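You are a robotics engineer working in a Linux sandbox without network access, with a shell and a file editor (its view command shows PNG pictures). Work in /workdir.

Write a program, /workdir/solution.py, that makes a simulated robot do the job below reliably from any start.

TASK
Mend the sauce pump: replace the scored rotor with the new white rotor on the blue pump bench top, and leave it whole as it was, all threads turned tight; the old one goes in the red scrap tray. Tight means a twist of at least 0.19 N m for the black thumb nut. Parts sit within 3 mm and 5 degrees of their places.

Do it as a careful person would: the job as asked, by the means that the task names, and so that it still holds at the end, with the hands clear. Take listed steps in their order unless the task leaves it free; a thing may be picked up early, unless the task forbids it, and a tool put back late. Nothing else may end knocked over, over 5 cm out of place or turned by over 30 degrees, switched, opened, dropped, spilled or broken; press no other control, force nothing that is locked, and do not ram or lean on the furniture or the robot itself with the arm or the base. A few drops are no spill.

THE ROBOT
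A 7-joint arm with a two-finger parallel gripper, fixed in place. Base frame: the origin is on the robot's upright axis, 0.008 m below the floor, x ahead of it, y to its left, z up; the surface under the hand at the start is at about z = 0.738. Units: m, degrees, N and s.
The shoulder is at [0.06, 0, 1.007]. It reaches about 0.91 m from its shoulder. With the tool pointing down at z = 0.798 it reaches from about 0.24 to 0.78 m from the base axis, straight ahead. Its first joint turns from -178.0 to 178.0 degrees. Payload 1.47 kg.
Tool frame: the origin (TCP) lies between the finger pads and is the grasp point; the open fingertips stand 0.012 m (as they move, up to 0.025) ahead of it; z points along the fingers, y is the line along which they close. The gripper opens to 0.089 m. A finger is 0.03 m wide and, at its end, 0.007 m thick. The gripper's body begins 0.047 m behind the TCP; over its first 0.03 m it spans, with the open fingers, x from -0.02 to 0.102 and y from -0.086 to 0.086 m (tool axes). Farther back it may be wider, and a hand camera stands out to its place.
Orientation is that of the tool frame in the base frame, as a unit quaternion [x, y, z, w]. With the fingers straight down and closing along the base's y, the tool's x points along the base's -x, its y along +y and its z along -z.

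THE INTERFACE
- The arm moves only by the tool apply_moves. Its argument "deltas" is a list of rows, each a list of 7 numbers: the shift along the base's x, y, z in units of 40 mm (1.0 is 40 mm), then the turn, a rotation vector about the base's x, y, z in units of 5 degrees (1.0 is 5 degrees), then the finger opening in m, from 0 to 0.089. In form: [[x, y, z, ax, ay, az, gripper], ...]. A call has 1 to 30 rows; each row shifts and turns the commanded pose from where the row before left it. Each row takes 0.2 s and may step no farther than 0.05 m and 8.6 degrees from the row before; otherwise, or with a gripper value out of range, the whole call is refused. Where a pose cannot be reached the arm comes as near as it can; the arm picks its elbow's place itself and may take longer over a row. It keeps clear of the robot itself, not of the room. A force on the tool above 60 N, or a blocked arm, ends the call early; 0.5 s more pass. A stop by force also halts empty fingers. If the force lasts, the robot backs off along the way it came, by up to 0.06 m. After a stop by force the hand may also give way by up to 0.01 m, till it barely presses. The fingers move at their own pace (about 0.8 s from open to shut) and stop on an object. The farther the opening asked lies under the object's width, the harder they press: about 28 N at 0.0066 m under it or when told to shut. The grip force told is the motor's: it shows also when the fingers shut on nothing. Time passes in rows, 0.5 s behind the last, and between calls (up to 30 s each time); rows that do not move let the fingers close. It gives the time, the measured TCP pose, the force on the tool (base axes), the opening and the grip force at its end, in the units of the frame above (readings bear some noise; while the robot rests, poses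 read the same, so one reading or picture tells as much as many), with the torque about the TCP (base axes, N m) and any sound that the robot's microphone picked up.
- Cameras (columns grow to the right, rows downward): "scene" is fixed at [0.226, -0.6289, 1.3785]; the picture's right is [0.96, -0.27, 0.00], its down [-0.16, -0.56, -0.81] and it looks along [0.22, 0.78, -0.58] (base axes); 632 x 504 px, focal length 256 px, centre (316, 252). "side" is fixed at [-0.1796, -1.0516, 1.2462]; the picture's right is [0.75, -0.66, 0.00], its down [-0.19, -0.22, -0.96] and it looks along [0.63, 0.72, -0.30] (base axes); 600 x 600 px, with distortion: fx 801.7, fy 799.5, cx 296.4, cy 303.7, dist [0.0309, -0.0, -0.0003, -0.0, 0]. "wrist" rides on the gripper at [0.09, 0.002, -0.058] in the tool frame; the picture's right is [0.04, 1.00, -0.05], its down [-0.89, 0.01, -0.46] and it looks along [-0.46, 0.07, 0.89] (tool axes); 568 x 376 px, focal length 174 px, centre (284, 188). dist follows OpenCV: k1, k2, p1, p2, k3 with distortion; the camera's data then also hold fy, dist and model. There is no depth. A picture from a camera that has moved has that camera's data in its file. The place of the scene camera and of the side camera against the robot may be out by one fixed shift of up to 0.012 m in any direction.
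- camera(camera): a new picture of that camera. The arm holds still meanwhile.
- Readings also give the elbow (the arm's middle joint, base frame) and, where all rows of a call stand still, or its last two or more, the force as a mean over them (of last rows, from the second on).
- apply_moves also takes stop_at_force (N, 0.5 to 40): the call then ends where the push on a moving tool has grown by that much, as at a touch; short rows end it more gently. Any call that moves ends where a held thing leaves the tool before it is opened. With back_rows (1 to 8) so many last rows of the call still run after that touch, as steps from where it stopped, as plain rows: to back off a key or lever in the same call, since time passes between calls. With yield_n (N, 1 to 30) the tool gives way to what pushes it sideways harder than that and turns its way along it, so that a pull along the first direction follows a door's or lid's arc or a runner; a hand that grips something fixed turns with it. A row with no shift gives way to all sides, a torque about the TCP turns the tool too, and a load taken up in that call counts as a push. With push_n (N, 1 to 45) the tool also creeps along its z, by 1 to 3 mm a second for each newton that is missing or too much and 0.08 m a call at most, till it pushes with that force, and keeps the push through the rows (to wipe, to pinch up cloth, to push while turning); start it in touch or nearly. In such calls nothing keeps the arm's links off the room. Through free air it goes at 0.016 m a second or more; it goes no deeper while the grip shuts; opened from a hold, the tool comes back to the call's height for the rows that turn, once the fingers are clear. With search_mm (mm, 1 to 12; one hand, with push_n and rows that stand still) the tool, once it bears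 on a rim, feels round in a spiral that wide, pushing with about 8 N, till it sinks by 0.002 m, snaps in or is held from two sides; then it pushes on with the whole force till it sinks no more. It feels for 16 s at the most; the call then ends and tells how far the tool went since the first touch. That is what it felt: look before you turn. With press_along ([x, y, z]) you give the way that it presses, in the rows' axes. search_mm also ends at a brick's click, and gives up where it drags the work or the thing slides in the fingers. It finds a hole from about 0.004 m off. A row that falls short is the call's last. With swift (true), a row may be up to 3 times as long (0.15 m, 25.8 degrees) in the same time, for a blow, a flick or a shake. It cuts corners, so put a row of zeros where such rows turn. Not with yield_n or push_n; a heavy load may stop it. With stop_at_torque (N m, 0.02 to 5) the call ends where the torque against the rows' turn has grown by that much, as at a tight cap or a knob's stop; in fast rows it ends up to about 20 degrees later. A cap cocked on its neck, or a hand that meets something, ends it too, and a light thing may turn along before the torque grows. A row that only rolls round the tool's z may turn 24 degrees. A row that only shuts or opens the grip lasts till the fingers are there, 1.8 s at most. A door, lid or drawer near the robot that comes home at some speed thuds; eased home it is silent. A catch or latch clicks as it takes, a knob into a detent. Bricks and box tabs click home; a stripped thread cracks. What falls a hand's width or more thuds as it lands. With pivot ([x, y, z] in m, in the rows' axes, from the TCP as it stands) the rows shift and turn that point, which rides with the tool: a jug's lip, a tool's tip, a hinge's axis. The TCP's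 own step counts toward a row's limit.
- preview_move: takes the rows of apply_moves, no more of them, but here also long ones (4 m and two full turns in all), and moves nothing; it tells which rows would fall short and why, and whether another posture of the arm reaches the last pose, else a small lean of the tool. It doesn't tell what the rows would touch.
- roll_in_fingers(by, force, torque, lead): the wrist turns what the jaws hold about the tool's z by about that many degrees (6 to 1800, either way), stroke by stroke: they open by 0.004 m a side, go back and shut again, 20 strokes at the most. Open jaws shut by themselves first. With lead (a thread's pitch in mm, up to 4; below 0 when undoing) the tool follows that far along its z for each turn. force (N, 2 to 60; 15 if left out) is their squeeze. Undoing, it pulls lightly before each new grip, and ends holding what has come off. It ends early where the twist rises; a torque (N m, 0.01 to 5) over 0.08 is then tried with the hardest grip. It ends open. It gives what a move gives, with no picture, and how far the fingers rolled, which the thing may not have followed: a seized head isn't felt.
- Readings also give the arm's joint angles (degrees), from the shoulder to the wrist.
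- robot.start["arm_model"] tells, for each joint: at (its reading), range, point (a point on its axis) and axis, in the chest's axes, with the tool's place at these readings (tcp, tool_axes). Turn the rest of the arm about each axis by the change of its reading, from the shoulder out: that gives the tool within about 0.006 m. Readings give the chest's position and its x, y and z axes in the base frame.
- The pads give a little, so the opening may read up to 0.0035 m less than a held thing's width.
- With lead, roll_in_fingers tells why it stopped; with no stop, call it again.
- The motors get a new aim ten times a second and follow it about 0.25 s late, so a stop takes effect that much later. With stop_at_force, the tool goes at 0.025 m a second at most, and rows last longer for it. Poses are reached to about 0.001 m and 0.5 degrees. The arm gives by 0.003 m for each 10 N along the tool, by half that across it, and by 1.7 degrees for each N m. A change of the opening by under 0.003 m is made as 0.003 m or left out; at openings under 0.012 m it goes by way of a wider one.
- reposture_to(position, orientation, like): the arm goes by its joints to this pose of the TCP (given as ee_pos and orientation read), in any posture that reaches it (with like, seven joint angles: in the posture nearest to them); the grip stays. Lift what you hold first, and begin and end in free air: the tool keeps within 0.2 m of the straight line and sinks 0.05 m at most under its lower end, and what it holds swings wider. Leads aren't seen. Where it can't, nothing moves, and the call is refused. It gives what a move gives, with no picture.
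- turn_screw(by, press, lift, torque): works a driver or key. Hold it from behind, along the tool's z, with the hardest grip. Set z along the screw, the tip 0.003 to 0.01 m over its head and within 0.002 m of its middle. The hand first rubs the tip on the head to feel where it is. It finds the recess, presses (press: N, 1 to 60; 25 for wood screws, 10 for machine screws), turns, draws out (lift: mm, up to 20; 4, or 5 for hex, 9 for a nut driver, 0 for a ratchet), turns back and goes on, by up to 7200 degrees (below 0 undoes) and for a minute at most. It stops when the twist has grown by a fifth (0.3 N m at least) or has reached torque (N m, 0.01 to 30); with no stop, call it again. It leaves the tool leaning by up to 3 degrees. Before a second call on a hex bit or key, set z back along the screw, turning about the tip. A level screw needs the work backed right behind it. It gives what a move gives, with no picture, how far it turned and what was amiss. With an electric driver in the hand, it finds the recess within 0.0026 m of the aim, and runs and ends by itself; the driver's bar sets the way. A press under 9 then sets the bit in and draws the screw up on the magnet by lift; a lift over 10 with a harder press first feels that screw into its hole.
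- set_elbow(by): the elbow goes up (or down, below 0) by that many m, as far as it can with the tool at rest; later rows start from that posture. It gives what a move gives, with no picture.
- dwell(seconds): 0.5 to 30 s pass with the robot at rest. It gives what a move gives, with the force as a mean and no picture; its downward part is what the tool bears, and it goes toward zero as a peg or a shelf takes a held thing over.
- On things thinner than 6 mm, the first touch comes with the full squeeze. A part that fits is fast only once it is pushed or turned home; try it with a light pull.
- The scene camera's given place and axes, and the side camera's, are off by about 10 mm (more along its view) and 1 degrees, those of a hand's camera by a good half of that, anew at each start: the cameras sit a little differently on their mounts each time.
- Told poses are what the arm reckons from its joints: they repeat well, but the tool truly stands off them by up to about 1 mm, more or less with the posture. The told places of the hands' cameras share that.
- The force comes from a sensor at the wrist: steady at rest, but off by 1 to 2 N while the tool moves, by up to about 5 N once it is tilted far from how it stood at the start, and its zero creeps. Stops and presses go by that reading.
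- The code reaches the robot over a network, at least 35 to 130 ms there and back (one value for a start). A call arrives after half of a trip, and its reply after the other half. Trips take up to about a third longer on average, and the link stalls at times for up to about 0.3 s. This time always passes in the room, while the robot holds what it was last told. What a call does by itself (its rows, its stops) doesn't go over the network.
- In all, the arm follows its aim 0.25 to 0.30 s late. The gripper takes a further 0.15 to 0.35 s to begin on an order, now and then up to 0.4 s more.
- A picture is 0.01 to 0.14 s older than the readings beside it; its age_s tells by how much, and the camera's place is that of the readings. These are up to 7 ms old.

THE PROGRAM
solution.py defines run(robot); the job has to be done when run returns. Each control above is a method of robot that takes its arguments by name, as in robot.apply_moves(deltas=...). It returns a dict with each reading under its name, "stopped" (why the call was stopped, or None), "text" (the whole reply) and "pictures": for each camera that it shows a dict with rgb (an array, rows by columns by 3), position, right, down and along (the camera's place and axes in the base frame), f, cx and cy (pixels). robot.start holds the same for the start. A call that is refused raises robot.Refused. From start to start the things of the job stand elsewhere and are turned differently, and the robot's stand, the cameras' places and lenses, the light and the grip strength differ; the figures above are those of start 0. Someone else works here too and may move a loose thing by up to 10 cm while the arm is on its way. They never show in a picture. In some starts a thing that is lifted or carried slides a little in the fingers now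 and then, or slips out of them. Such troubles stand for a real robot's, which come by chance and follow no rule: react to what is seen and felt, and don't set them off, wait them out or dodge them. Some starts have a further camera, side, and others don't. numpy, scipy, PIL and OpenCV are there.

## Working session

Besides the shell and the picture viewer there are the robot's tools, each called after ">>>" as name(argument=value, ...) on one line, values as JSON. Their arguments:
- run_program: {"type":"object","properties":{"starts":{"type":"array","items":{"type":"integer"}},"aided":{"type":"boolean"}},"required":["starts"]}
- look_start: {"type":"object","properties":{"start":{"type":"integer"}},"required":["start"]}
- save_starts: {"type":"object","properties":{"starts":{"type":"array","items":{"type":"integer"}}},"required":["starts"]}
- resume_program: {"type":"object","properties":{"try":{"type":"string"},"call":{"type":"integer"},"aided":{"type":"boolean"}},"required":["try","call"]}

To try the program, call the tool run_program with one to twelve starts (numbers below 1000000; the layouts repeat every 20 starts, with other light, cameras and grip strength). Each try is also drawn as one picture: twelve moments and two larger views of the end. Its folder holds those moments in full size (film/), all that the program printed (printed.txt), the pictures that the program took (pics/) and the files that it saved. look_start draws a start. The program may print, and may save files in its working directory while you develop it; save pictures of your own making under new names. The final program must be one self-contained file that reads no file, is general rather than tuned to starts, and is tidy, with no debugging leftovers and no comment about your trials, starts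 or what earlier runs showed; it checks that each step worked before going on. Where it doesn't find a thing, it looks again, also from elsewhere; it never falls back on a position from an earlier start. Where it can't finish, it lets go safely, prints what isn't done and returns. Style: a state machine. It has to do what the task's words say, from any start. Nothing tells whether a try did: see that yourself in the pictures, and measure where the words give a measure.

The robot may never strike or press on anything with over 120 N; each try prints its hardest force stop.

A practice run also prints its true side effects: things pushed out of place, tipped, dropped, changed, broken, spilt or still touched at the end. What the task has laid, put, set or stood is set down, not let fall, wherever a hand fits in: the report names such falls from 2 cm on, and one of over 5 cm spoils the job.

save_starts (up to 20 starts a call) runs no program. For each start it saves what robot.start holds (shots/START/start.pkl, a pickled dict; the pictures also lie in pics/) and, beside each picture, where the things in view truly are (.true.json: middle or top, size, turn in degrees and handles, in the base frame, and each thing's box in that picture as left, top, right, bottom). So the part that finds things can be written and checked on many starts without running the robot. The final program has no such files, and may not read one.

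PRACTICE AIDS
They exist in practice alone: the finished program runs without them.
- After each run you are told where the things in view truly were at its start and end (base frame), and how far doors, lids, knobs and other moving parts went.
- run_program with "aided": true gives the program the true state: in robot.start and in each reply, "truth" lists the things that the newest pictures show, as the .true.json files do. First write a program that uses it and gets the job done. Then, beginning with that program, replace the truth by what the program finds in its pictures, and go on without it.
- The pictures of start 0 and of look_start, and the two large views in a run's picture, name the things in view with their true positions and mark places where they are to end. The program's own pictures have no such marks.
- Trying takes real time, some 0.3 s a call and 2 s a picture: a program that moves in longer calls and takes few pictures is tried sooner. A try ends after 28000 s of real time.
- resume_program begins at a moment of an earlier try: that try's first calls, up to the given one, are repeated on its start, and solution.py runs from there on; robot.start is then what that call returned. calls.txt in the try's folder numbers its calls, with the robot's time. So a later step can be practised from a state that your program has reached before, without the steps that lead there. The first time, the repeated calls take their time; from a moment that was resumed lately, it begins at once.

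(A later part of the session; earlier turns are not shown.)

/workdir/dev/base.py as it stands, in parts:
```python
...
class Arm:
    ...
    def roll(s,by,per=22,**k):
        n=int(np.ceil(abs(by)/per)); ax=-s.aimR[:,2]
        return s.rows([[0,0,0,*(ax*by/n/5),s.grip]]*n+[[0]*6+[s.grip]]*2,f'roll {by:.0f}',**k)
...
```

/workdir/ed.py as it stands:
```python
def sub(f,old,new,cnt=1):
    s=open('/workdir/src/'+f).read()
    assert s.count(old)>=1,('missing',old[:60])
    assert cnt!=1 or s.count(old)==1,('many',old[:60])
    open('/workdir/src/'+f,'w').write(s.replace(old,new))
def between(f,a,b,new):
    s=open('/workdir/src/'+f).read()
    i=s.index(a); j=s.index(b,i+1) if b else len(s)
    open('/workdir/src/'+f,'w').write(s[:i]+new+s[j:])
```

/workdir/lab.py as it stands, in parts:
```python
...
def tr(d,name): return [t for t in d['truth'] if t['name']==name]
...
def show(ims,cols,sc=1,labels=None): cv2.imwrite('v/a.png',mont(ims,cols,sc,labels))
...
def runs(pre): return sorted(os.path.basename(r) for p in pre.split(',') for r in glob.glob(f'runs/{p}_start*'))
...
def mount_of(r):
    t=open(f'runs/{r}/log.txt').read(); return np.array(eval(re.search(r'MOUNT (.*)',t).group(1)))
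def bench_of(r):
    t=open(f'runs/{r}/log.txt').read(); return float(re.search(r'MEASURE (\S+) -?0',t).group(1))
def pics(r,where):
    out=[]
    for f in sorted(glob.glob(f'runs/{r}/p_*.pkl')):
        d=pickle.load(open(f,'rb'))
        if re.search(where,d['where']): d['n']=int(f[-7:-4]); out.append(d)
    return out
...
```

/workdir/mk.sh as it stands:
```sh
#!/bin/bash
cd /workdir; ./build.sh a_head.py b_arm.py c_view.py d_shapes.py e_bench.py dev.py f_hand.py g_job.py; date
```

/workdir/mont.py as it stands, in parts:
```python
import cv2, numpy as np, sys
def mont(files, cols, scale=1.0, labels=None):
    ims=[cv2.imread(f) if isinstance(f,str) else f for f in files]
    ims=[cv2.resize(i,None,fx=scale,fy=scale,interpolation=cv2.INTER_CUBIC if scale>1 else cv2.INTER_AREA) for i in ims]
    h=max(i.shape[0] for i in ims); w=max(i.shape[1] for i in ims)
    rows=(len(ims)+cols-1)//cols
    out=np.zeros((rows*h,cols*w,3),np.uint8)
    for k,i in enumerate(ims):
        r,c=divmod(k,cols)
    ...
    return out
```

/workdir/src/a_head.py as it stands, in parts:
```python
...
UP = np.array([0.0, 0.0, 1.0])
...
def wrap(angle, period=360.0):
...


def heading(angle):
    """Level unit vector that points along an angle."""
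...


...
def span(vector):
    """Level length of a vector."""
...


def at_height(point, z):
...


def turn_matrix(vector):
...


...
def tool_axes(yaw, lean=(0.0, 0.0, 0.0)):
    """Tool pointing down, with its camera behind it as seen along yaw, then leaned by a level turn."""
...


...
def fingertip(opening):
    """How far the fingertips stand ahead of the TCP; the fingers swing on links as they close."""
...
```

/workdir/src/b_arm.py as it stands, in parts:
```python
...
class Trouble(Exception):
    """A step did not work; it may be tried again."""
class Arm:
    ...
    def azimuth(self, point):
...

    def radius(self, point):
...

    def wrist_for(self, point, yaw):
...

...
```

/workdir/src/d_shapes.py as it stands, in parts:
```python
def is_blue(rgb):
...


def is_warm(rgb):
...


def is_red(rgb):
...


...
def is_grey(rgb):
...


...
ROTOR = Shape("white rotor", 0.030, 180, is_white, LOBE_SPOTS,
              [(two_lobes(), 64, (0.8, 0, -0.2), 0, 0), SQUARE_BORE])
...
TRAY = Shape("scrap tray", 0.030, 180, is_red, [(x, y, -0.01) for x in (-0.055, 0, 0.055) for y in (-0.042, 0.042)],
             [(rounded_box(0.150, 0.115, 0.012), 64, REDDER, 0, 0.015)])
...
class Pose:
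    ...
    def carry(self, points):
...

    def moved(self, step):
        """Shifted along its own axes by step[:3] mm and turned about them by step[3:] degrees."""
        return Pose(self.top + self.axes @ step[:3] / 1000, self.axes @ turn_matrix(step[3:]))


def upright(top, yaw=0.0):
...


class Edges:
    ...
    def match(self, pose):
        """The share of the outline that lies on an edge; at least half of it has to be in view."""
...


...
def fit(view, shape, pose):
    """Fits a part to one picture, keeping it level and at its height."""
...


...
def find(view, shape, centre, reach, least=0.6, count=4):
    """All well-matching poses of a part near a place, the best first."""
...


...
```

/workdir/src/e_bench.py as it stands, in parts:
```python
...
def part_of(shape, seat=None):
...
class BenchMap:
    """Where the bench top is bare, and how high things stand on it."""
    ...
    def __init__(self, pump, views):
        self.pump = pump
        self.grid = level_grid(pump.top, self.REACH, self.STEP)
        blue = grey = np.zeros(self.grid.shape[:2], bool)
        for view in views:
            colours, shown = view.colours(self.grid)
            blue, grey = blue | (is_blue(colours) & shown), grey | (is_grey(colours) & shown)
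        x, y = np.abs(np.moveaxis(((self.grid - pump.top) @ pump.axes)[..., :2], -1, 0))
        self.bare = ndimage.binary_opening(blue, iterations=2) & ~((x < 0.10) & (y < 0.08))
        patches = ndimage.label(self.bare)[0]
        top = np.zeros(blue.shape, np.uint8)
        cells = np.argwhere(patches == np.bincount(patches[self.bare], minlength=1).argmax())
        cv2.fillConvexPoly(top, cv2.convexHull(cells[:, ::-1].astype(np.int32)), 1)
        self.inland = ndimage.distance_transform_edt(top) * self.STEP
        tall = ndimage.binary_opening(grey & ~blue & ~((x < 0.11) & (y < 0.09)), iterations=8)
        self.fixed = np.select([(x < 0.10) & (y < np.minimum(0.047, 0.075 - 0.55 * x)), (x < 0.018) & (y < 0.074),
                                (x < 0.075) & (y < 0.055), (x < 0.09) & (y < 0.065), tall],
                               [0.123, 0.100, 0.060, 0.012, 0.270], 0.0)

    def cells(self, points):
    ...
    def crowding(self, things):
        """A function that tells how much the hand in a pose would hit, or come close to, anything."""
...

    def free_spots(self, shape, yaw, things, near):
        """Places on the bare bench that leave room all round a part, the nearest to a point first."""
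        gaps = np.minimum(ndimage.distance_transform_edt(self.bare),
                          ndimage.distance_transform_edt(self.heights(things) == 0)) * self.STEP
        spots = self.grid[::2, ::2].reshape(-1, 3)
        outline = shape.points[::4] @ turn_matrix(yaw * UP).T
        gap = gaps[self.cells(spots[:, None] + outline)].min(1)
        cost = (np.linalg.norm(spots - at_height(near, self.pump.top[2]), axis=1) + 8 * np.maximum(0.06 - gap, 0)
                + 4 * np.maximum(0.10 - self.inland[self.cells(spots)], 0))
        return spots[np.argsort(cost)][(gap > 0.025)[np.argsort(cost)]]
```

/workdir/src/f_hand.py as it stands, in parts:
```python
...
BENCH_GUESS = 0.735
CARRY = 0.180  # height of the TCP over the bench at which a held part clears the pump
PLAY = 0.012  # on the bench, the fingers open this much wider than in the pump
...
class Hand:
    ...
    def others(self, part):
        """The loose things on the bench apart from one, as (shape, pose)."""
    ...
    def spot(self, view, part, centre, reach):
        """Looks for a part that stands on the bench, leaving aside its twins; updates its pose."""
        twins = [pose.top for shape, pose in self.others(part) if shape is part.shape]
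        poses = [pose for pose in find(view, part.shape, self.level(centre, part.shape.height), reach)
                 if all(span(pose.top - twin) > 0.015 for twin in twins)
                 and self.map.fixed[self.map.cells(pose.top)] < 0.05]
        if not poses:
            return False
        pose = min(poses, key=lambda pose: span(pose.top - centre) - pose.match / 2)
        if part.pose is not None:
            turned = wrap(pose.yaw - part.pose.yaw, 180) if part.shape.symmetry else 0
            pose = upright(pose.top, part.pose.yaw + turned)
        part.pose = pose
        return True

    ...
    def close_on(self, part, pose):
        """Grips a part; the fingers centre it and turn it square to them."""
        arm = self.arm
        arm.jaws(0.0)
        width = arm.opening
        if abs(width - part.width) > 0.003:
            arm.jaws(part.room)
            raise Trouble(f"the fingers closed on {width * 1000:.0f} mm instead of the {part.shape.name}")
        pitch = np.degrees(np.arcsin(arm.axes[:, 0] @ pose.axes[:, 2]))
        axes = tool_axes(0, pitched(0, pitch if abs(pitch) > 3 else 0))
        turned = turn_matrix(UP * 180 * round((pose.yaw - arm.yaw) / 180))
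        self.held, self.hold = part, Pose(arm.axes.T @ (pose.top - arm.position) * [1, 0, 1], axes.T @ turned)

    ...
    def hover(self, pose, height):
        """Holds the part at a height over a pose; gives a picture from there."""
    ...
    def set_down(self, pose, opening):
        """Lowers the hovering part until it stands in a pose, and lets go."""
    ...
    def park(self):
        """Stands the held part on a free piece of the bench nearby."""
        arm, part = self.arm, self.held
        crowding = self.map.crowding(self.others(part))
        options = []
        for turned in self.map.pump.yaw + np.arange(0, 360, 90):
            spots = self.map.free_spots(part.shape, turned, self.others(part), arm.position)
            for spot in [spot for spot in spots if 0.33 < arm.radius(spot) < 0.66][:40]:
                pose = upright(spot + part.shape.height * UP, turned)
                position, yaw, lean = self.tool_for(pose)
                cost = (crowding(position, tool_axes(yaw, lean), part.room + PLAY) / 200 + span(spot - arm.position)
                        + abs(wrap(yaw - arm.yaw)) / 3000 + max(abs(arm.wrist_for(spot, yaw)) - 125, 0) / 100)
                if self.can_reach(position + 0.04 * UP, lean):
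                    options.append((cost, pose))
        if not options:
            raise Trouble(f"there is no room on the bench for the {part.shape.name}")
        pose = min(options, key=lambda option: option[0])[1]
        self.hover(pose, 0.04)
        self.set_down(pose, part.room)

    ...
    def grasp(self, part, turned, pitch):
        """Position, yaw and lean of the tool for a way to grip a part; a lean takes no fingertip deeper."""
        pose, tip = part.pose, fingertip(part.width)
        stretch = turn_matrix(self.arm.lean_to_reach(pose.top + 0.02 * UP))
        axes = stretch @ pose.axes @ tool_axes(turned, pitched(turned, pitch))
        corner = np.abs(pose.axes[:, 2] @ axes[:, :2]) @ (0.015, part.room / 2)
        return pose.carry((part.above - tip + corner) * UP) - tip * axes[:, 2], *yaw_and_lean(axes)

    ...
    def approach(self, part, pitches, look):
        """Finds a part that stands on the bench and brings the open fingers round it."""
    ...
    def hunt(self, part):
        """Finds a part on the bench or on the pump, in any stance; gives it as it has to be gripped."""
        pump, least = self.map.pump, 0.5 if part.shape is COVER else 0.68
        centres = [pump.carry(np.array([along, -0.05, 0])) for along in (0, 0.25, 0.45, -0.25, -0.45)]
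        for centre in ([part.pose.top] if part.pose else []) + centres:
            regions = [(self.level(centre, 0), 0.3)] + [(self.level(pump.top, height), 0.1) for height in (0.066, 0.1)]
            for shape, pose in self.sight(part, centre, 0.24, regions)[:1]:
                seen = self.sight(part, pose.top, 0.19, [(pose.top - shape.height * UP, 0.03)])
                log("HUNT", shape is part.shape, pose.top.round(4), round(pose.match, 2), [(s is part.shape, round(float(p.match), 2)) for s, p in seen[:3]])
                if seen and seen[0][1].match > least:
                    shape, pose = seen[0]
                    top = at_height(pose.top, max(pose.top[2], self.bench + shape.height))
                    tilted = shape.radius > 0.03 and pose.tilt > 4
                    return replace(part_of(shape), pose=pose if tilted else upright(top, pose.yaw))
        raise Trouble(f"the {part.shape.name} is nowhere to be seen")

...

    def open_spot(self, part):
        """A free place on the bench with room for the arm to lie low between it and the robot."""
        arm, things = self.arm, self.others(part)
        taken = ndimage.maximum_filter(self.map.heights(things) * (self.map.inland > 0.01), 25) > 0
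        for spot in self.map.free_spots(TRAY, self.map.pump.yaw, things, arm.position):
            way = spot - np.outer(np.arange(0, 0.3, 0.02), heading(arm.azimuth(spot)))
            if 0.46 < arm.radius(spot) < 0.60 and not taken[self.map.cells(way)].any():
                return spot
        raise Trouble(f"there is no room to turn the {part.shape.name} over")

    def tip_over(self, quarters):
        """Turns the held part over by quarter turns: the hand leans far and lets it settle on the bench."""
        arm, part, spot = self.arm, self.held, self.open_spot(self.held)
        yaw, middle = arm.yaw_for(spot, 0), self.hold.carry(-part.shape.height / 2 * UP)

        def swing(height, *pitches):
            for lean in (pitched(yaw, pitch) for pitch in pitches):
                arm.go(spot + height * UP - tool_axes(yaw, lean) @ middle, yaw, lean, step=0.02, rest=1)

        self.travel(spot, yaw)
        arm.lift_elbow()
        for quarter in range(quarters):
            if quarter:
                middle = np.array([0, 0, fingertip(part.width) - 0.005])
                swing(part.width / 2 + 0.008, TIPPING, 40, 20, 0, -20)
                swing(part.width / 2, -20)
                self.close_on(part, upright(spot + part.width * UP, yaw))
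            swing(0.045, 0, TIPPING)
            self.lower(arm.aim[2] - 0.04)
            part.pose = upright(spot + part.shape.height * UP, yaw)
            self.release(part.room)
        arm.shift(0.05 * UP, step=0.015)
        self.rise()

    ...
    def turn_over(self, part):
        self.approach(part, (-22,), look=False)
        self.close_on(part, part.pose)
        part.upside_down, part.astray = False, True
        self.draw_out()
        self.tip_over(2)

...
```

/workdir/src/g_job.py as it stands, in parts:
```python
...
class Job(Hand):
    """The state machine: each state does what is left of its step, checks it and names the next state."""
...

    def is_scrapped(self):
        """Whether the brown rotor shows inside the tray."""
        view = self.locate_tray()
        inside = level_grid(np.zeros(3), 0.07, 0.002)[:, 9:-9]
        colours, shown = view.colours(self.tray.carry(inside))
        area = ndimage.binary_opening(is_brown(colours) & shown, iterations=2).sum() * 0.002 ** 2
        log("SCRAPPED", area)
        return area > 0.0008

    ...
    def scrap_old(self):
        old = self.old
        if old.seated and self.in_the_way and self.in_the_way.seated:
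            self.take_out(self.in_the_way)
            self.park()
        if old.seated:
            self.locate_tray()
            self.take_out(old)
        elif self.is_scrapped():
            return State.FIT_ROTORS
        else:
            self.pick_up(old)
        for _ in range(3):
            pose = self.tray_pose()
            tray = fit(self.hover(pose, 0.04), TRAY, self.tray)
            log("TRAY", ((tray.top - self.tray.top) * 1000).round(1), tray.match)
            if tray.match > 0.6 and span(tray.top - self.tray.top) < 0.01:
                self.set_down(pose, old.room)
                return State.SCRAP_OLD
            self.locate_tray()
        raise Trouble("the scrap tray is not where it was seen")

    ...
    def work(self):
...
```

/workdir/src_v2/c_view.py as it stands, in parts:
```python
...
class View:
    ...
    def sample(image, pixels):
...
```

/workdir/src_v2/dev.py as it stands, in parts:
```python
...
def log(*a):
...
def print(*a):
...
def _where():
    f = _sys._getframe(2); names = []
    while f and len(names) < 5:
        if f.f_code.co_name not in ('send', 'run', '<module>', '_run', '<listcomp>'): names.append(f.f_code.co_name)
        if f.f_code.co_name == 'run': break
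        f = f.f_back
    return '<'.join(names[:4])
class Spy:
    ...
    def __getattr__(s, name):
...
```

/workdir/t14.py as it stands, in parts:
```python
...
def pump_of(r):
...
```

View /workdir/v/a.png

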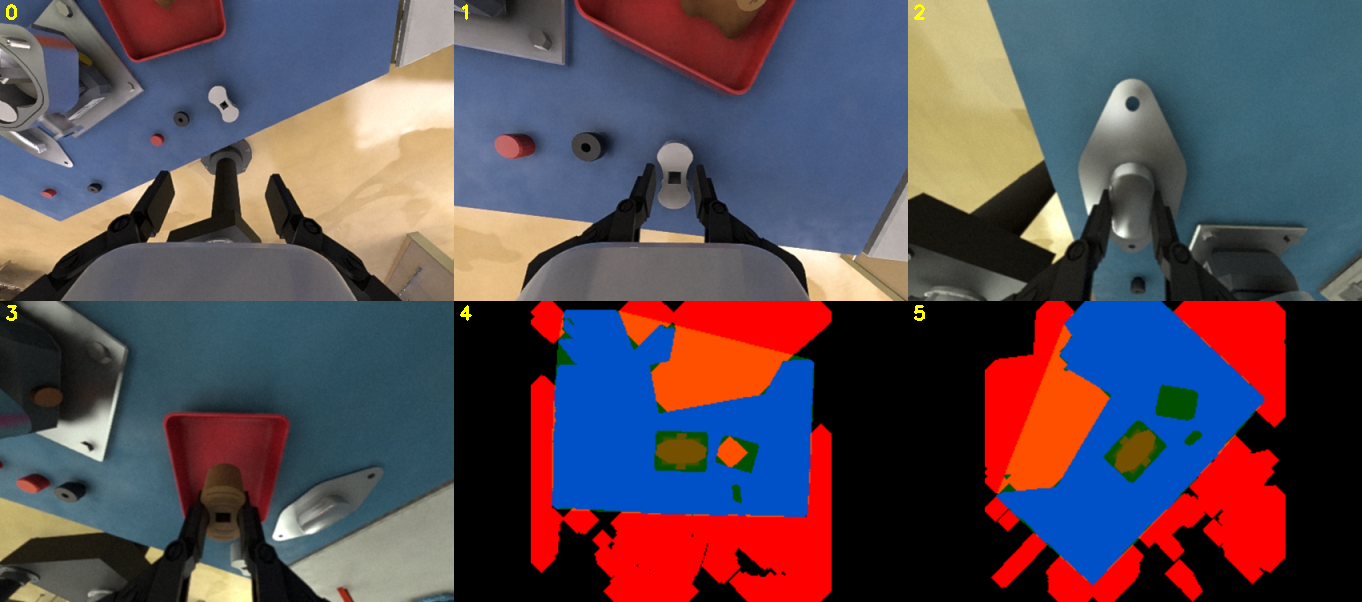

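```bash
cd /workdir && for r in runs/01[89]_* runs/022_*; do echo -n "$(basename $r): "; grep -E "^HOLD|slipped" $r/log.txt | python3 -c "
import sys,re
o=[]
for i,l in enumerate(sys.stdin):
    if 'slipped' in l: o.append(f'{i}:OUT'); continue
    m=re.match(r'HOLD (.*) \[(.*)\] (\S+)',l); z=float(m.group(2).split()[-1])
    if abs(z)>2.2: o.append(f'{i}:{m.group(1)[-3:]} {z:.0f}({m.group(3)})')
print(' '.join(o))"; done
```

```text
018_start55: 12:nut 9(0.13)
018_start56: 6:tor 4(0.5) 9:ver 3(0.67)
018_start57: 2:OUT
018_start58: 
018_start59: 
018_start60: 
018_start61: 4:cap -3(0.92)
018_start62: 
019_start63: 3:OUT
019_start64: 
019_start65: 0:OUT 4:cap 7(0.66) 6:tor 3(0.78)
019_start66: 5:tor 3(0.45)
019_start67: 2:OUT 5:OUT
019_start68: 9:cap -3(0.64) 10:cap 3(0.73)
019_start69: 
019_start70: 6:tor 3(0.73) 9:ver 4(0.59)
019_start71: 
019_start72: 
019_start73: 5:OUT
019_start80: 
022_start63: 1:OUT 3:OUT 15:cap 3(0.26)
022_start67: 
022_start73: 9:tor 3(0.9) 12:tor 4(0.87) 20:tor 4(0.83) 24:ver 5(0.53)
022_start75: 1:OUT 2:nut 4(0.69) 3:OUT 4:OUT
```

```bash
cd /workdir && grep -c "def approach_upright" src/f_hand.py && python3 - <<'EOF'
from ed import *
# tall things: only grey that is never blue or red, on the bench or behind it
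sub('e_bench.py','''        blue = grey = np.zeros(self.grid.shape[:2], bool)
        for view in views:
            colours, shown = view.colours(self.grid)
            blue, grey = blue | (is_blue(colours) & shown), grey | (is_grey(colours) & shown)
        x, y = np.abs(np.moveaxis(((self.grid - pump.top) @ pump.axes)[..., :2], -1, 0))
''','''        pictures = [view.colours(self.grid) for view in views]
        blue, red, grey = (np.any([test(colours) & shown for colours, shown in pictures], axis=0)
                           for test in (is_blue, is_red, is_grey))
        along, behind, _ = np.moveaxis((self.grid - pump.top) @ pump.axes, -1, 0)
        x, y = np.abs(along), np.abs(behind)
''')
sub('e_bench.py','''        tall = ndimage.binary_opening(grey & ~blue & ~((x < 0.11) & (y < 0.09)), iterations=8)
''','''        floor = (self.inland < 0.015) & (behind < 0)
        tall = ndimage.binary_opening(grey & ~(blue | floor | ((x < 0.11) & (y < 0.09)))
                                      & ~ndimage.binary_opening(red, iterations=6), iterations=8)
''')
between('e_bench.py','    def free_spots',None,'''    def free_spots(self, shape, yaw, things, near):
        """Places on the bare bench with room all round a part, as (cost, place); near a point they cost least."""
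        gaps = np.minimum(ndimage.distance_transform_edt(self.bare),
                          ndimage.distance_transform_edt(self.heights(things) == 0)) * self.STEP
        spots = self.grid[::2, ::2].reshape(-1, 3)
        footprint = np.vstack([shape.points[::4], shape.points[::4] * [1, 0, 0]]) @ turn_matrix(yaw * UP).T
        gap = gaps[self.cells(spots[:, None] + footprint)].min(1)
        cost = (np.linalg.norm(spots - at_height(near, self.pump.top[2]), axis=1) + 8 * np.maximum(0.06 - gap, 0)
                + 4 * np.maximum(0.10 - self.inland[self.cells(spots)], 0))
        return [(cost[index], spots[index]) for index in np.argsort(cost) if gap[index] > 0.025]


''')
sub('f_hand.py','''            for spot in [spot for spot in spots if 0.33 < arm.radius(spot) < 0.66][:40]:''','''            for cost, spot in [(cost, spot) for cost, spot in spots if 0.33 < arm.radius(spot) < 0.66][:40]:''')
sub('f_hand.py','''                cost = (crowding(position, tool_axes(yaw, lean), part.room + PLAY) / 200 + span(spot - arm.position)
                        + abs(wrap(yaw - arm.yaw)) / 3000 + max(abs(arm.wrist_for(spot, yaw)) - 125, 0) / 100)''','''                cost += (crowding(position, tool_axes(yaw, lean), part.room + PLAY) / 200
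                         + abs(wrap(yaw - arm.yaw)) / 3000 + max(abs(arm.wrist_for(spot, yaw)) - 125, 0) / 100)''')
between('f_hand.py','    def open_spot','    def tip_over','''    def open_spot(self, part):
        """A free place on the bench with room for the hand to lie low before and behind it."""
        arm, things = self.arm, self.others(part)
        heights = ndimage.maximum_filter(self.map.heights(things), 25)
        offsets = np.arange(-0.30, 0.11, 0.02)
        for _, spot in self.map.free_spots(ROTOR, self.map.pump.yaw, things, arm.position):
            line = spot + np.outer(offsets, heading(arm.azimuth(spot)))
            if 0.44 < arm.radius(spot) < 0.61 and (heights[self.map.cells(line)] <= 0.022 * (offsets < -0.07)).all():
                return spot
        raise Trouble(f"there is no room to turn the {part.shape.name} over")

''')
sub('f_hand.py','''        width = arm.opening
        if abs(width - part.width) > 0.003:''','''        width, pitch = arm.opening, np.degrees(np.arcsin(arm.axes[:, 0] @ pose.axes[:, 2]))
        if abs(width - part.width) > (0.005 if abs(pitch) > 3 else 0.003):''')
sub('f_hand.py','''        pitch = np.degrees(np.arcsin(arm.axes[:, 0] @ pose.axes[:, 2]))
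        axes =''','''        axes =''')
between('g_job.py','''            tray = fit(self.hover''','''                self.set_down(pose, old.room)''','''            trays = find(self.hover(pose, 0.04), TRAY, self.tray.top, 0.1, least=0.4)
            log("TRAY", [(((tray.top - self.tray.top) * 1000).round(1), tray.match) for tray in trays])
            if trays and span(trays[0].top - self.tray.top) < 0.01:
''')
EOF
cat > t19.py <<'EOF'
from lab import *
from t14 import pump_of
exec(open('src/e_bench.py').read())
ims=[]
for r in runs('019,022'):
    m=mount_of(r); b=bench_of(r); out=r
    for d in pics(r,'see_hold<hover<scrap_old')[:1]:
        t=tr(d,'scrap tray')
        if not t: continue
        t=t[0]; c=at_height(t.get('centre') or t.get('top'),b+.03); v=view(d,m)
        for off in ([0,0,0],[.04,.02,0]):
            out+=' '+str([(((p.top-c)*1e3).round()[:2].tolist(),round(float(p.match),2)) for p in find(v,TRAY,c+off,0.1,least=0.4)])
    print(out)
    M=BenchMap(pump_of(r),[view(d,m) for d in pics(r,'find_pump|measure|look_down<survey') if d['camera']=='wrist'])
    ims.append(np.dstack([M.bare*200,(M.inland>0)*80,M.fixed/.27*255]).astype(np.uint8)[::-1,::-1].copy())
show(ims,6,1)
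EOF
python3 t19.py
```

```text
1
019_start63 [([-0.0, 1.0], 0.59)] [([-0.0, 0.0], 0.59)]
019_start64 [([0.0, 0.0], 0.88)] [([7.0, 0.0], 0.55)]
019_start65 [([1.0, 2.0], 0.82)] []
019_start66 [] [([1.0, -2.0], 0.9)]
019_start67
019_start68 [([0.0, 1.0], 0.67)] [([-2.0, 2.0], 0.85)]
019_start69 [([-1.0, 0.0], 0.75)] [([-1.0, -0.0], 0.74)]
019_start70 [([0.0, 3.0], 0.83)] [([0.0, 3.0], 0.83)]
019_start71 [([-0.0, 1.0], 0.84)] [([-0.0, 1.0], 0.84)]
019_start72 [([-1.0, -2.0], 0.84)] [([-1.0, -2.0], 0.84)]
019_start73
019_start80 [([-2.0, 1.0], 0.87)] [([-1.0, -0.0], 0.66)]
022_start63 [([1.0, 3.0], 0.78)] [([1.0, 3.0], 0.78)]
022_start67 [([-2.0, -0.0], 0.66)] []
022_start73 [([-1.0, -2.0], 0.53)] [([-2.0, -2.0], 0.57)]
022_start75 [] [([0.0, 3.0], 0.88)]
```

View /workdir/v/a.png

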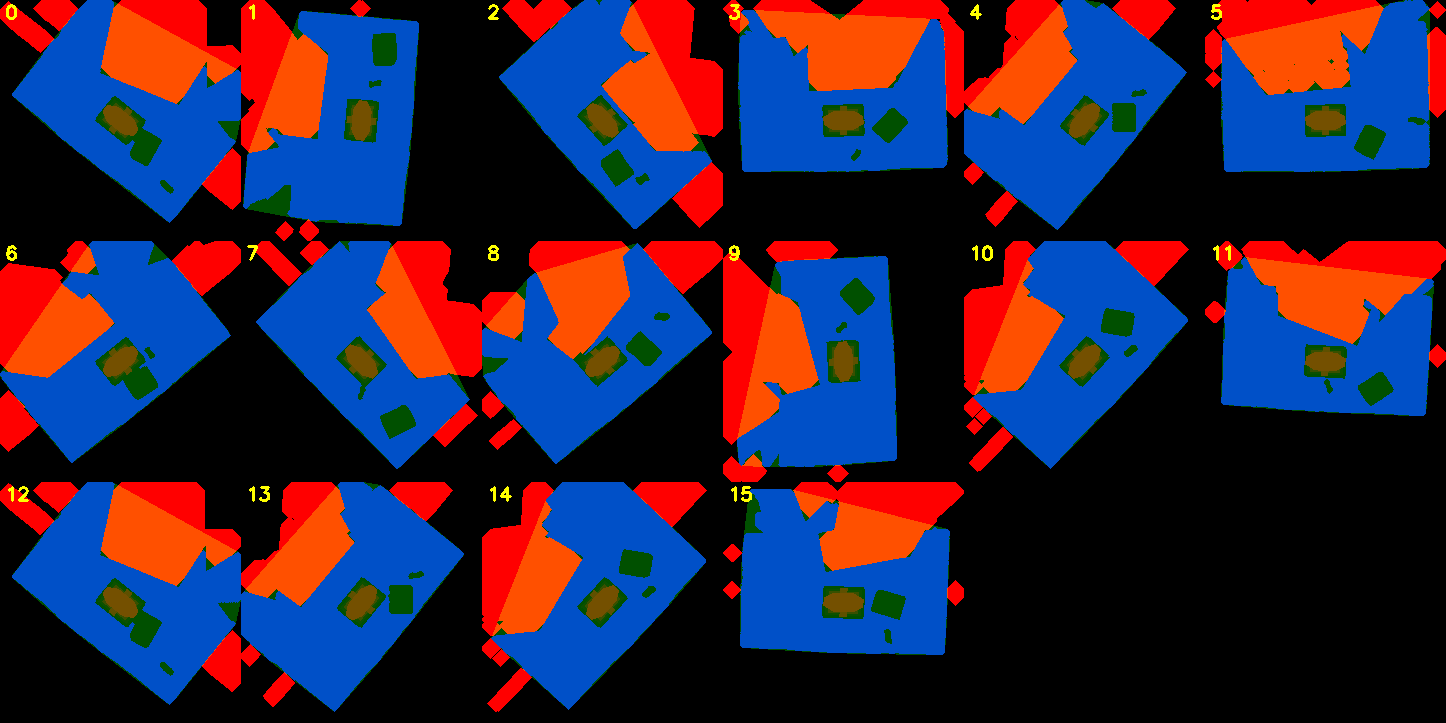

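```bash
cd /workdir && cat > t20.py <<'EOF'
from lab import *
def bad(v,tray):
    (ci,si),(co,so)=(v.colours(tray.carry(TRAY.points+o*TRAY.normals)[None]) for o in (-0.01,0.015))
    return (~is_warm(ci)&si).sum()+(is_red(co)&so).sum()
for r in runs('019,022'):
    m=mount_of(r); b=bench_of(r)
    for d in pics(r,'see_hold<hover<scrap_old')[:1]:
        t=tr(d,'scrap tray')
        if not t: continue
        t=t[0]; c=at_height(t.get('centre') or t.get('top'),b+.03); v=view(d,m); p=upright(c,t['yaw'])
        print(r,bad(v,p),[[int(bad(v,upright(p.carry(o*heading(a)),t['yaw']))) for a in range(0,360,90)] for o in (.004,.03)])
EOF
python3 t20.py
```

```text
019_start63 1 [[0, 1, 0, 1], [33, 24, 35, 30]]
019_start64 4 [[2, 2, 4, 2], [22, 45, 14, 41]]
019_start65 0 [[0, 0, 1, 0], [14, 37, 22, 36]]
019_start66 0 [[0, 0, 0, 0], [21, 34, 20, 34]]
019_start68 4 [[2, 3, 1, 3], [25, 42, 14, 44]]
019_start69 0 [[0, 0, 0, 0], [21, 34, 19, 35]]
019_start70 0 [[0, 0, 3, 1], [15, 40, 24, 40]]
019_start71 0 [[0, 0, 0, 0], [23, 34, 25, 31]]
019_start72 0 [[0, 0, 0, 0], [13, 38, 22, 38]]
019_start80 1 [[0, 0, 1, 1], [15, 35, 24, 39]]
022_start63 1 [[1, 1, 1, 0], [34, 24, 35, 32]]
022_start67 0 [[0, 0, 0, 0], [17, 37, 22, 38]]
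022_start73 0 [[0, 0, 0, 0], [22, 38, 13, 38]]
022_start75 0 [[0, 0, 0, 0], [20, 25, 21, 31]]
```

```bash
cd /workdir && python3 - <<'EOF'
from ed import *
between('g_job.py','''            trays = find(self.hover''','''                self.set_down(pose, old.room)''','''            if self.tray_is_there(self.hover(pose, 0.04)):
''')
sub('g_job.py','''    def is_scrapped(self):''','''    def tray_is_there(self, view):
        """Whether the tray still stands where it was seen: red inside its rim, and not outside."""
        (inner, inner_shown), (outer, outer_shown) = (
            view.colours(self.tray.carry(TRAY.points + offset * TRAY.normals)[None]) for offset in (-0.010, 0.015))
        log("TRAY", (~is_warm(inner) & inner_shown).sum() + (is_red(outer) & outer_shown).sum())
        return (~is_warm(inner) & inner_shown).sum() + (is_red(outer) & outer_shown).sum() < 11

    def is_scrapped(self):''')
EOF
cat > src/x_rand.py <<'EOF'

import random as _random
class Dropper(Spy):
    job = None; cur = None; left = None; drops = 0; rnd = None
    def apply_moves(s, deltas, **k):
        call = Spy.__getattr__(s, 'apply_moves'); job = s.job; part = job.held if job else None
        if s.rnd is None: s.rnd = _random.Random(str(s.start['ee_pos']) + str(s.start['force']) + SEED)
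        if part is None or part.seated:
            s.cur = None; return call(deltas=deltas, **k)
        if s.cur is not job.hold:
            s.cur = job.hold
            s.left = s.rnd.uniform(1.5, 9) if s.drops < 2 and s.rnd.random() < 0.17 else None
        if s.left is not None and 'push_n' not in k:
            n = int(s.left / 0.2); s.left -= 0.2 * len(deltas) + 0.7
            if s.left < 0:
                s.left = None; s.drops += 1; w = part.width + 0.003
                rows = [r[:6] + [w if i >= n else r[6]] for i, r in enumerate(deltas[:n + 4])][:27]
                rows += [[0, 0, 0, 0, 0, 0, w]] * max(0, 3 - sum(r[6] == w for r in rows))
                call(deltas=rows, **k)
                rep = call(deltas=[[0, 0, 0, 0, 0, 0, 0.0]] * 2)
                job.arm.reading = rep
                print('DROP', part.shape.name, ((job.arm.position - job.pump.top) @ job.pump.axes * 1000).round())
                return {**rep, 'stopped': 'the held thing left the tool'}
        return call(deltas=deltas, **k)


SEED = 'a'
def run(robot):
    spy = Dropper(robot); spy.job = Job(spy); spy.job.work()
EOF
cat > mkr.sh <<'EOF'
#!/bin/bash
cd /workdir; ./build.sh a_head.py b_arm.py c_view.py d_shapes.py e_bench.py dev.py f_hand.py g_job.py x_rand.py; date
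EOF
chmod +x mkr.sh; ./mkr.sh
```

```text
1695 ../solution.py
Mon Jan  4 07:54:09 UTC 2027
```

>>> run_program(starts=[87,88,89,90,91,92,93,94,95,96], aided=true)

```text
start 87: the program ran to its end; ended at 843 s after 442 calls; force stops 0; side effects: rotor cap left on the floor; picture: runs/023_start87/film.png
truly, at the start (base frame, m): white rotor middle [0.643, 0.121, 0.746], turned 99.0 degrees; pump cover middle [0.508, 0.387, 0.837], turned -39.0 degrees; black thumb nut middle [0.443, 0.44, 0.843], turned 162.0 degrees; black thumb nut middle [0.573, 0.334, 0.841], turned -39.0 degrees; scrap tray top [0.523, 0.199, 0.735], turned 180.0 degrees; red scrap tray middle [0.523, 0.199, 0.746], turned 180.0 degrees
truly, at the end (base frame, m): white rotor middle [0.49, 0.401, 0.812], turned 51.0 degrees; white rotor middle [0.526, 0.372, 0.812], turned -39.0 degrees; pump cover middle [0.249, 0.417, 0.741], turned -39.0 degrees; red rotor cap middle [0.358, 0.586, 0.738], turned -40.0 degrees; black thumb nut middle [0.367, 0.497, 0.74], turned 8.0 degrees; black thumb nut middle [0.667, 0.257, 0.74], turned -143.0 degrees; scored rotor middle [0.523, 0.199, 0.75], turned -1.0 degrees; scrap tray top [0.523, 0.199, 0.735], turned 180.0 degrees
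DROP red cap [-26. -25. 180.]
Could not press the red caps on: the red cap slipped out of the fingers.
Could not get over a failed step: the red cap is nowhere to be seen.
Could not get over a failed step: the red cap is nowhere to be seen.
Could not get over a failed step: the red cap is nowhere to be seen.
Could not get over a failed step: the red cap is nowhere to be seen.
Could not get over a failed step: the red cap is nowhere to be seen.
Not done: press the red caps on; put the cover back; start the thumb nuts on their studs; turn the thumb nuts tight; check the finished job.

start 88: the program ran to its end; ended at 927 s after 499 calls; force stops 0; side effects: none; picture: runs/023_start88/film.png
truly, at the start (base frame, m): white rotor middle [0.561, -0.435, 0.743], turned 73.0 degrees; pump cover middle [0.56, 0.006, 0.835], turned -89.0 degrees; black thumb nut middle [0.558, 0.09, 0.838], turned -89.0 degrees; black thumb nut middle [0.562, -0.078, 0.838], turned -89.0 degrees; scrap tray top [0.459, -0.208, 0.732], turned -27.0 degrees; red scrap tray middle [0.459, -0.208, 0.743], turned -27.0 degrees
truly, at the end (base frame, m): white rotor middle [0.561, -0.017, 0.809], turned 91.0 degrees; pump cover middle [0.561, 0.006, 0.835], turned -89.0 degrees; black thumb nut middle [0.558, 0.09, 0.838], turned -84.0 degrees; black thumb nut middle [0.562, -0.078, 0.838], turned 69.0 degrees; scored rotor middle [0.459, -0.208, 0.747], turned -27.0 degrees; scrap tray top [0.459, -0.208, 0.732], turned -27.0 degrees; red scrap tray middle [0.459, -0.208, 0.743], turned -27.0 degrees
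DROP thumb nut [-181.    4.  180.]
Could not take the thumb nuts off: the thumb nut slipped out of the fingers.
Could not get over a failed step: the fingers closed on 0 mm instead of the thumb nut.
DROP thumb nut [-191.  -36.  180.]
Could not get over a failed step: the thumb nut slipped out of the fingers.
The pump is mended.

start 89: the program ran to its end; ended at 1012 s after 551 calls; force stops 0; side effects: none; picture: runs/023_start89/film.png
truly, at the start (base frame, m): white rotor middle [0.587, 0.156, 0.739], turned 35.0 degrees; pump cover middle [0.542, 0.301, 0.831], turned -51.0 degrees; black thumb nut middle [0.489, 0.366, 0.835], turned -150.0 degrees; black thumb nut middle [0.594, 0.235, 0.834], turned -51.0 degrees; scrap tray top [0.441, 0.204, 0.728], turned -57.0 degrees
truly, at the end (base frame, m): white rotor middle [0.556, 0.283, 0.805], turned -51.0 degrees; pump cover middle [0.543, 0.301, 0.831], turned -51.0 degrees; black thumb nut middle [0.489, 0.366, 0.834], turned -66.0 degrees; black thumb nut middle [0.594, 0.235, 0.834], turned 137.0 degrees; scored rotor middle [0.443, 0.181, 0.743], turned -58.0 degrees; scrap tray top [0.442, 0.204, 0.728], turned -57.0 degrees; red scrap tray middle [0.442, 0.204, 0.739], turned -57.0 degrees
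DROP thumb nut [-177.  -12.   38.]
DROP thumb nut [157.  32. 180.]
Could not take the thumb nuts off: the thumb nut slipped out of the fingers.
The pump is mended.

start 90: the program ran to its end; ended at 1029 s after 553 calls; force stops 0; side effects: none; picture: runs/023_start90/film.png
truly, at the start (base frame, m): white rotor middle [0.301, -0.495, 0.738], turned -18.0 degrees; pump cover middle [0.456, -0.493, 0.829], turned -136.0 degrees; black thumb nut middle [0.517, -0.434, 0.833], turned -136.0 degrees; black thumb nut middle [0.396, -0.551, 0.833], turned -136.0 degrees; scrap tray top [0.168, -0.667, 0.727], turned 116.0 degrees
truly, at the end (base frame, m): white rotor middle [0.44, -0.509, 0.804], turned -136.0 degrees; pump cover middle [0.457, -0.493, 0.829], turned -136.0 degrees; black thumb nut middle [0.517, -0.434, 0.833], turned -52.0 degrees; black thumb nut middle [0.396, -0.551, 0.833], turned -153.0 degrees; scored rotor middle [0.169, -0.667, 0.742], turned -64.0 degrees; scrap tray top [0.168, -0.668, 0.727], turned 116.0 degrees; red scrap tray middle [0.168, -0.668, 0.738], turned 116.0 degrees
DROP thumb nut [-177.    4.   53.]
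Could not take the thumb nuts off: the thumb nut slipped out of the fingers.
DROP thumb nut [-204.  -40.  180.]
Could not get over a failed step: the thumb nut slipped out of the fingers.
The pump is mended.

start 91: the program ran to its end; ended at 1074 s after 569 calls; force stops 0; side effects: none; picture: runs/023_start91/film.png
truly, at the start (base frame, m): white rotor middle [0.761, 0.094, 0.745], turned 81.0 degrees; pump cover middle [0.542, 0.382, 0.836], turned -50.0 degrees; black thumb nut middle [0.488, 0.447, 0.84], turned -50.0 degrees; black thumb nut middle [0.596, 0.318, 0.84], turned -50.0 degrees; scrap tray top [0.603, 0.186, 0.734], turned -133.0 degrees; red scrap tray middle [0.603, 0.186, 0.745], turned -133.0 degrees
truly, at the end (base frame, m): white rotor middle [0.557, 0.365, 0.811], turned -49.0 degrees; pump cover middle [0.542, 0.383, 0.836], turned -50.0 degrees; black thumb nut middle [0.488, 0.447, 0.84], turned 162.0 degrees; black thumb nut middle [0.596, 0.318, 0.84], turned 115.0 degrees; scored rotor middle [0.602, 0.187, 0.749], turned 47.0 degrees; scrap tray top [0.603, 0.186, 0.734], turned -133.0 degrees; red scrap tray middle [0.603, 0.186, 0.745], turned -133.0 degrees; leaflet middle [0.758, 0.453, 0.863], turned -38.0 degrees
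DROP thumb nut [-176.   -9.   50.]
Could not take the thumb nuts off: the thumb nut slipped out of the fingers.
DROP thumb nut [-192.   -7.  180.]
Could not get over a failed step: the thumb nut slipped out of the fingers.
The pump is mended.

start 92: the program ran to its end; ended at 839 s after 438 calls; force stops 0; side effects: none; picture: runs/023_start92/film.png
truly, at the start (base frame, m): white rotor middle [0.246, 0.642, 0.751], turned 131.0 degrees; pump cover middle [0.076, 0.632, 0.842], turned 3.0 degrees; black thumb nut middle [-0.008, 0.627, 0.846], turned 3.0 degrees; black thumb nut middle [0.16, 0.636, 0.848], turned -132.0 degrees; scrap tray top [0.386, 0.567, 0.74], turned -139.0 degrees
truly, at the end (base frame, m): white rotor middle [0.1, 0.633, 0.817], turned 3.0 degrees; pump cover middle [0.076, 0.633, 0.842], turned 3.0 degrees; black thumb nut middle [-0.008, 0.627, 0.846], turned -15.0 degrees; black thumb nut middle [0.16, 0.636, 0.846], turned -86.0 degrees; scored rotor middle [0.385, 0.567, 0.755], turned 41.0 degrees; scrap tray top [0.386, 0.567, 0.74], turned -139.0 degrees; red scrap tray middle [0.386, 0.567, 0.751], turned -139.0 degrees
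The pump is mended.

start 93: the program ran to its end; ended at 919 s after 495 calls; force stops 0; side effects: none; picture: runs/023_start93/film.png
truly, at the start (base frame, m): white rotor middle [0.362, 0.353, 0.755], turned -45.0 degrees; pump cover middle [0.307, 0.578, 0.846], turned -43.0 degrees; black thumb nut middle [0.246, 0.635, 0.852], turned -175.0 degrees; black thumb nut middle [0.369, 0.521, 0.851], turned 40.0 degrees; scrap tray top [0.495, 0.42, 0.744], turned 80.0 degrees; red scrap tray middle [0.495, 0.42, 0.755], turned 80.0 degrees
truly, at the end (base frame, m): white rotor middle [0.324, 0.562, 0.821], turned -43.0 degrees; pump cover middle [0.308, 0.578, 0.846], turned -43.0 degrees; black thumb nut middle [0.246, 0.635, 0.85], turned 20.0 degrees; black thumb nut middle [0.369, 0.521, 0.85], turned -9.0 degrees; scored rotor middle [0.494, 0.42, 0.759], turned -100.0 degrees; scrap tray top [0.495, 0.42, 0.744], turned 80.0 degrees; red scrap tray middle [0.495, 0.42, 0.755], turned 80.0 degrees
DROP thumb nut [  86. -152.   55.]
Could not take the thumb nuts off: the thumb nut slipped out of the fingers.
The pump is mended.

start 94: the program ran to its end; ended at 917 s after 484 calls; force stops 0; side effects: none; picture: runs/023_start94/film.png
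truly, at the start (base frame, m): white rotor middle [0.644, -0.312, 0.751], turned 51.0 degrees; pump cover middle [0.637, 0.03, 0.842], turned -83.0 degrees; black thumb nut middle [0.628, 0.114, 0.847], turned 128.0 degrees; black thumb nut middle [0.647, -0.053, 0.848], turned -39.0 degrees; scrap tray top [0.68, -0.176, 0.74], turned 20.0 degrees
truly, at the end (base frame, m): white rotor middle [0.64, 0.007, 0.817], turned -83.0 degrees; pump cover middle [0.637, 0.03, 0.842], turned 96.0 degrees; black thumb nut middle [0.628, 0.114, 0.846], turned 111.0 degrees; black thumb nut middle [0.647, -0.053, 0.846], turned -115.0 degrees; scored rotor middle [0.681, -0.176, 0.755], turned 21.0 degrees; scrap tray top [0.68, -0.176, 0.74], turned 20.0 degrees; red scrap tray middle [0.68, -0.176, 0.751], turned 20.0 degrees; leaflet middle [0.905, 0.098, 0.869], turned -77.0 degrees
DROP cover [-237. -134.   74.]
Could not take the cover off: the cover slipped out of the fingers.
DROP red cap [ 23.  -0. 149.]
Could not pull the red caps off: the red cap slipped out of the fingers.
The pump is mended.

start 95: the program ran to its end; ended at 1145 s after 599 calls; force stops 0; side effects: none; picture: runs/023_start95/film.png
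truly, at the start (base frame, m): white rotor middle [0.546, -0.304, 0.739], turned -174.0 degrees; pump cover middle [0.711, -0.083, 0.83], turned -92.0 degrees; black thumb nut middle [0.714, 0.001, 0.834], turned -92.0 degrees; black thumb nut middle [0.708, -0.167, 0.834], turned -92.0 degrees; scrap tray top [0.701, -0.299, 0.728], turned 73.0 degrees
truly, at the end (base frame, m): white rotor middle [0.71, -0.107, 0.805], turned 88.0 degrees; pump cover middle [0.711, -0.083, 0.83], turned 88.0 degrees; black thumb nut middle [0.714, 0.001, 0.834], turned 152.0 degrees; black thumb nut middle [0.708, -0.167, 0.834], turned 70.0 degrees; scored rotor middle [0.691, -0.297, 0.743], turned -106.0 degrees; scrap tray top [0.701, -0.299, 0.728], turned 73.0 degrees; red scrap tray middle [0.701, -0.299, 0.739], turned 73.0 degrees; leaflet middle [0.994, -0.183, 0.856], turned -79.0 degrees
DROP thumb nut [-180.   -6.   68.]
Could not take the thumb nuts off: the thumb nut slipped out of the fingers.
Could not get over a failed step: the thumb nut slipped out of the fingers.
Could not put the cover back: the cover slipped out of the fingers.
The pump is mended.

start 96: the program ran to its end; ended at 945 s after 500 calls; force stops 0; side effects: none; picture: runs/023_start96/film.png
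truly, at the start (base frame, m): white rotor middle [0.22, -0.676, 0.744], turned -117.0 degrees; pump cover middle [0.495, -0.438, 0.835], turned -137.0 degrees; black thumb nut middle [0.557, -0.382, 0.84], turned -173.0 degrees; black thumb nut middle [0.433, -0.495, 0.839], turned -137.0 degrees; scrap tray top [0.35, -0.584, 0.733], turned -19.0 degrees; red scrap tray middle [0.35, -0.584, 0.744], turned -19.0 degrees
truly, at the end (base frame, m): white rotor middle [0.478, -0.454, 0.81], turned 43.0 degrees; pump cover middle [0.495, -0.439, 0.835], turned 43.0 degrees; black thumb nut middle [0.557, -0.382, 0.839], turned -48.0 degrees; black thumb nut middle [0.433, -0.495, 0.839], turned 26.0 degrees; scored rotor middle [0.351, -0.584, 0.748], turned 162.0 degrees; scrap tray top [0.35, -0.584, 0.733], turned -19.0 degrees; red scrap tray middle [0.35, -0.584, 0.744], turned -19.0 degrees; leaflet middle [0.595, -0.685, 0.862], turned -135.0 degrees
DROP thumb nut [-176.   -0.   48.]
Could not take the thumb nuts off: the thumb nut slipped out of the fingers.
DROP cover [ -0.   0. 180.]
Could not take the cover off: the cover slipped out of the fingers.
The pump is mended.
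```

```bash
cd /workdir && cat > c.sh <<'EOF'
#!/bin/bash
sed 's/<unscrew//; s/<work//; s/Tz [-0-9.]* //; s/J3 [-0-9]* //; s/<set_right//; s/<recover//' | cut -c1-${1:-180}
EOF
chmod +x c.sh; grep -B22 -m1 "closed on 0" runs/023_start88/log.txt | grep -v PIC | ./c.sh; grep -hE "^(HUNT|STRAY)" runs/023_start88/log.txt runs/023_start87/log.txt | head -14
```

```text
HUNT True [0.4418 0.1421 0.7428] 0.84 [(True, 0.88), (False, 0.61)]
STRAY True [-139. -116.   18.] 8.537736462515939e-07
#96 t187 apply_moves<go<travel<look_down [403.5 129.  918.3] F [-0.2 -0.4  0.6] op 88.8/0 yaw -159.8 lean 0.3 J7 -1  
WAY (195, 0) 0 [0. 0. 0.]
#98 t189 apply_moves<go<travel<reach_round [441.6 143.3 908.1] F [-0.3 -0.5  0.5] op 55.9/0 yaw -164.9 lean 0.0 J7 4  
#99 t191 apply_moves<go<reach_round<approach [441.7 142.8 810.9] F [ 0.1 -0.4  0.5] op 55.9/0 yaw -164.9 lean 0.1 J7 6  
#100 t192 apply_moves<go<reach_round<approach [442.4 142.9 800.7] F [-0.2 -0.2  0.7] op 55.9/0 yaw -164.9 lean 0.1 J7 6  
#101 t194 apply_moves<shift<reach_round<approach [442.4 142.6 755.8] F [ 0.1 -0.6  0.7] op 55.9/0 yaw -164.9 lean 0.0 J7 8 {'stop_at_force': 5} 
#102 t196 apply_moves<shift<collar_is_up [442.3 142.6 767.7] F [-0.1 -0.4  0.9] op 55.9/0 yaw -164.9 lean 0.1 J7 7  
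#103 t197 apply_moves<jaws<collar_is_up [442.6 142.7 767.9] F [-0.2 -0.5  0.7] op 16.8/28 yaw -164.9 lean 0.1 J7 7  
#104 t199 apply_moves<jaws<collar_is_up [442.6 142.7 767.9] F [-0.1 -0.5  0.7] op 43.9/0 yaw -164.9 lean 0.1 J7 7  
#105 t200 apply_moves<go<rise<travel [442.6 143.  908.6] F [ 0.3 -0.2  0.3] op 43.9/0 yaw -164.9 lean 0.0 J7 4  
#106 t202 apply_moves<go<travel<look_down [404.4 128.8 918.1] F [-0.5 -0.8  0.7] op 88.8/0 yaw -159.4 lean 0.4 J7 -2  
WAY (210, -22) 0 [-11.  19.   0.]
#108 t203 apply_moves<go<travel<reach_round [450.1 147.3 908.1] F [-0.2 -0.2  0.8] op 55.7/0 yaw -150.1 lean 0.3 J7 -10  
#109 t205 apply_moves<go<reach_round<approach [450.1 147.5 814.5] F [ 0.3 -0.9  1.5] op 55.7/0 yaw -150.3 lean 22.0 J7 -4  
#110 t206 apply_moves<go<reach_round<approach [450.4 147.1 805.1] F [ 0.2 -0.9  1.7] op 55.7/0 yaw -150.1 lean 22.1 J7 -4  
#111 t209 apply_moves<shift<reach_round<approach [450.3 147.2 759.7] F [ 0.4 -0.8  1.7] op 55.7/0 yaw -150.1 lean 22.1 J7 -3 {'stop_at_force': 5} 
#112 t210 apply_moves<jaws<close_on<turn_over [450.3 147.2 759.8] F [ 0.4 -0.9  1.8] op 0.0/23 yaw -150.1 lean 22.1 J7 -3  
#113 t212 apply_moves<jaws<close_on<turn_over [450.3 147.2 759.8] F [ 0.4 -0.9  1.8] op 43.2/0 yaw -150.1 lean 22.1 J7 -3  
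PRINT Could not get over a failed step: the fingers closed on 0 mm instead of the thumb nut.
HUNT True [0.4418 0.1421 0.7428] 0.84 [(True, 0.88), (False, 0.61)]
STRAY True [-139. -116.   18.] 8.537736462515939e-07
HUNT True [0.4299 0.1613 0.7469] 1.0 [(True, 1.0), (False, 0.57)]
STRAY True [-158. -127.   19.] 8.537736462515939e-07
HUNT True [0.578  0.1554 0.7521] 0.53 []
HUNT False [0.5813 0.2476 0.7631] 0.51 []
HUNT True [0.5782 0.1551 0.753 ] 0.5 []
HUNT True [0.5782 0.1551 0.7531] 0.53 []
HUNT True [0.578  0.1552 0.7526] 0.51 []
HUNT True [0.5783 0.1556 0.7525] 0.53 []
```

```bash
cd /workdir && python3 - <<'EOF'
from ed import *
sub('f_hand.py',"CARRY = 0.180","CARRY = 0.168")
sub('f_hand.py',"self.approach(part, (-22,), look=False)","self.approach(part, (-17,), look=False)")
sub('f_hand.py',"        corner = np.abs(pose.axes[:, 2] @ axes[:, :2]) @ (0.015, part.room / 2)\n","        corner = np.abs(pose.axes[:, 2] @ axes[:, :2]) @ (0.012, part.room / 2)\n")
sub('f_hand.py',"fingertip(part.width) - 0.005])","fingertip(part.width) - 0.006])")
sub('f_hand.py','''                    shape, pose = seen[0]
                    top = at_height(pose.top, max(pose.top[2], self.bench + shape.height))
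                    tilted = shape.radius > 0.03 and pose.tilt > 4
                    return replace(part_of(shape), pose=pose if tilted else upright(top, pose.yaw))
''','''                    shape, pose = seen[0]
                    if shape.radius < 0.03 or pose.tilt < 4:
                        pose = upright(at_height(pose.top, max(pose.top[2], self.bench + shape.height)), pose.yaw)
                    return replace(part_of(shape), pose=pose.facing(part.pose or pose))
''')
sub('f_hand.py','''        if part.pose is not None:
            turned = wrap(pose.yaw - part.pose.yaw, 180) if part.shape.symmetry else 0
            pose = upright(pose.top, part.pose.yaw + turned)
        part.pose = pose
''','''        last = part.pose or pose
        part.pose = pose.facing(last) if part.shape.symmetry else upright(pose.top, last.yaw)
''')
sub('d_shapes.py','''    def moved(self, step):''','''    def facing(self, other):
        """This pose or the same turned end for end, whichever points more like another."""
        return self if abs(wrap(self.yaw - other.yaw)) <= 90 else replace(self, axes=self.axes * [-1, -1, 1])

    def moved(self, step):''')
sub('e_bench.py',"                + 4 * np.maximum(0.10 - self.inland[self.cells(spots)], 0))","                + 2 * np.maximum((0.14 if shape.symmetry else 0.20) - self.inland[self.cells(spots)], 0))")
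sub('e_bench.py','''        """Places on the bare bench with room all round a part, as (cost, place); near a point they cost least."""''','''        """Places on the bare bench with room all round a part, as (cost, place), the best first.

        Good places are near a point and far from the bench's edge, the more so for parts that can roll.
        """''')
sub('x_rand.py',"s.left = s.rnd.uniform(1.5, 9) if s.drops < 2 and s.rnd.random() < 0.17 else None","s.holds += 1; s.left = s.rnd.uniform(1.0, 7) if s.holds in s.chosen else None")
sub('x_rand.py',"+ SEED)\n","+ SEED); s.chosen = s.rnd.sample(range(2, 15), 2); s.holds = 0\n")
sub('dev.py',"('send', 'run',","('apply_moves', 'send', 'run',")
EOF
./mkr.sh
```

```text
1700 ../solution.py
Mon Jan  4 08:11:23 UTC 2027
```

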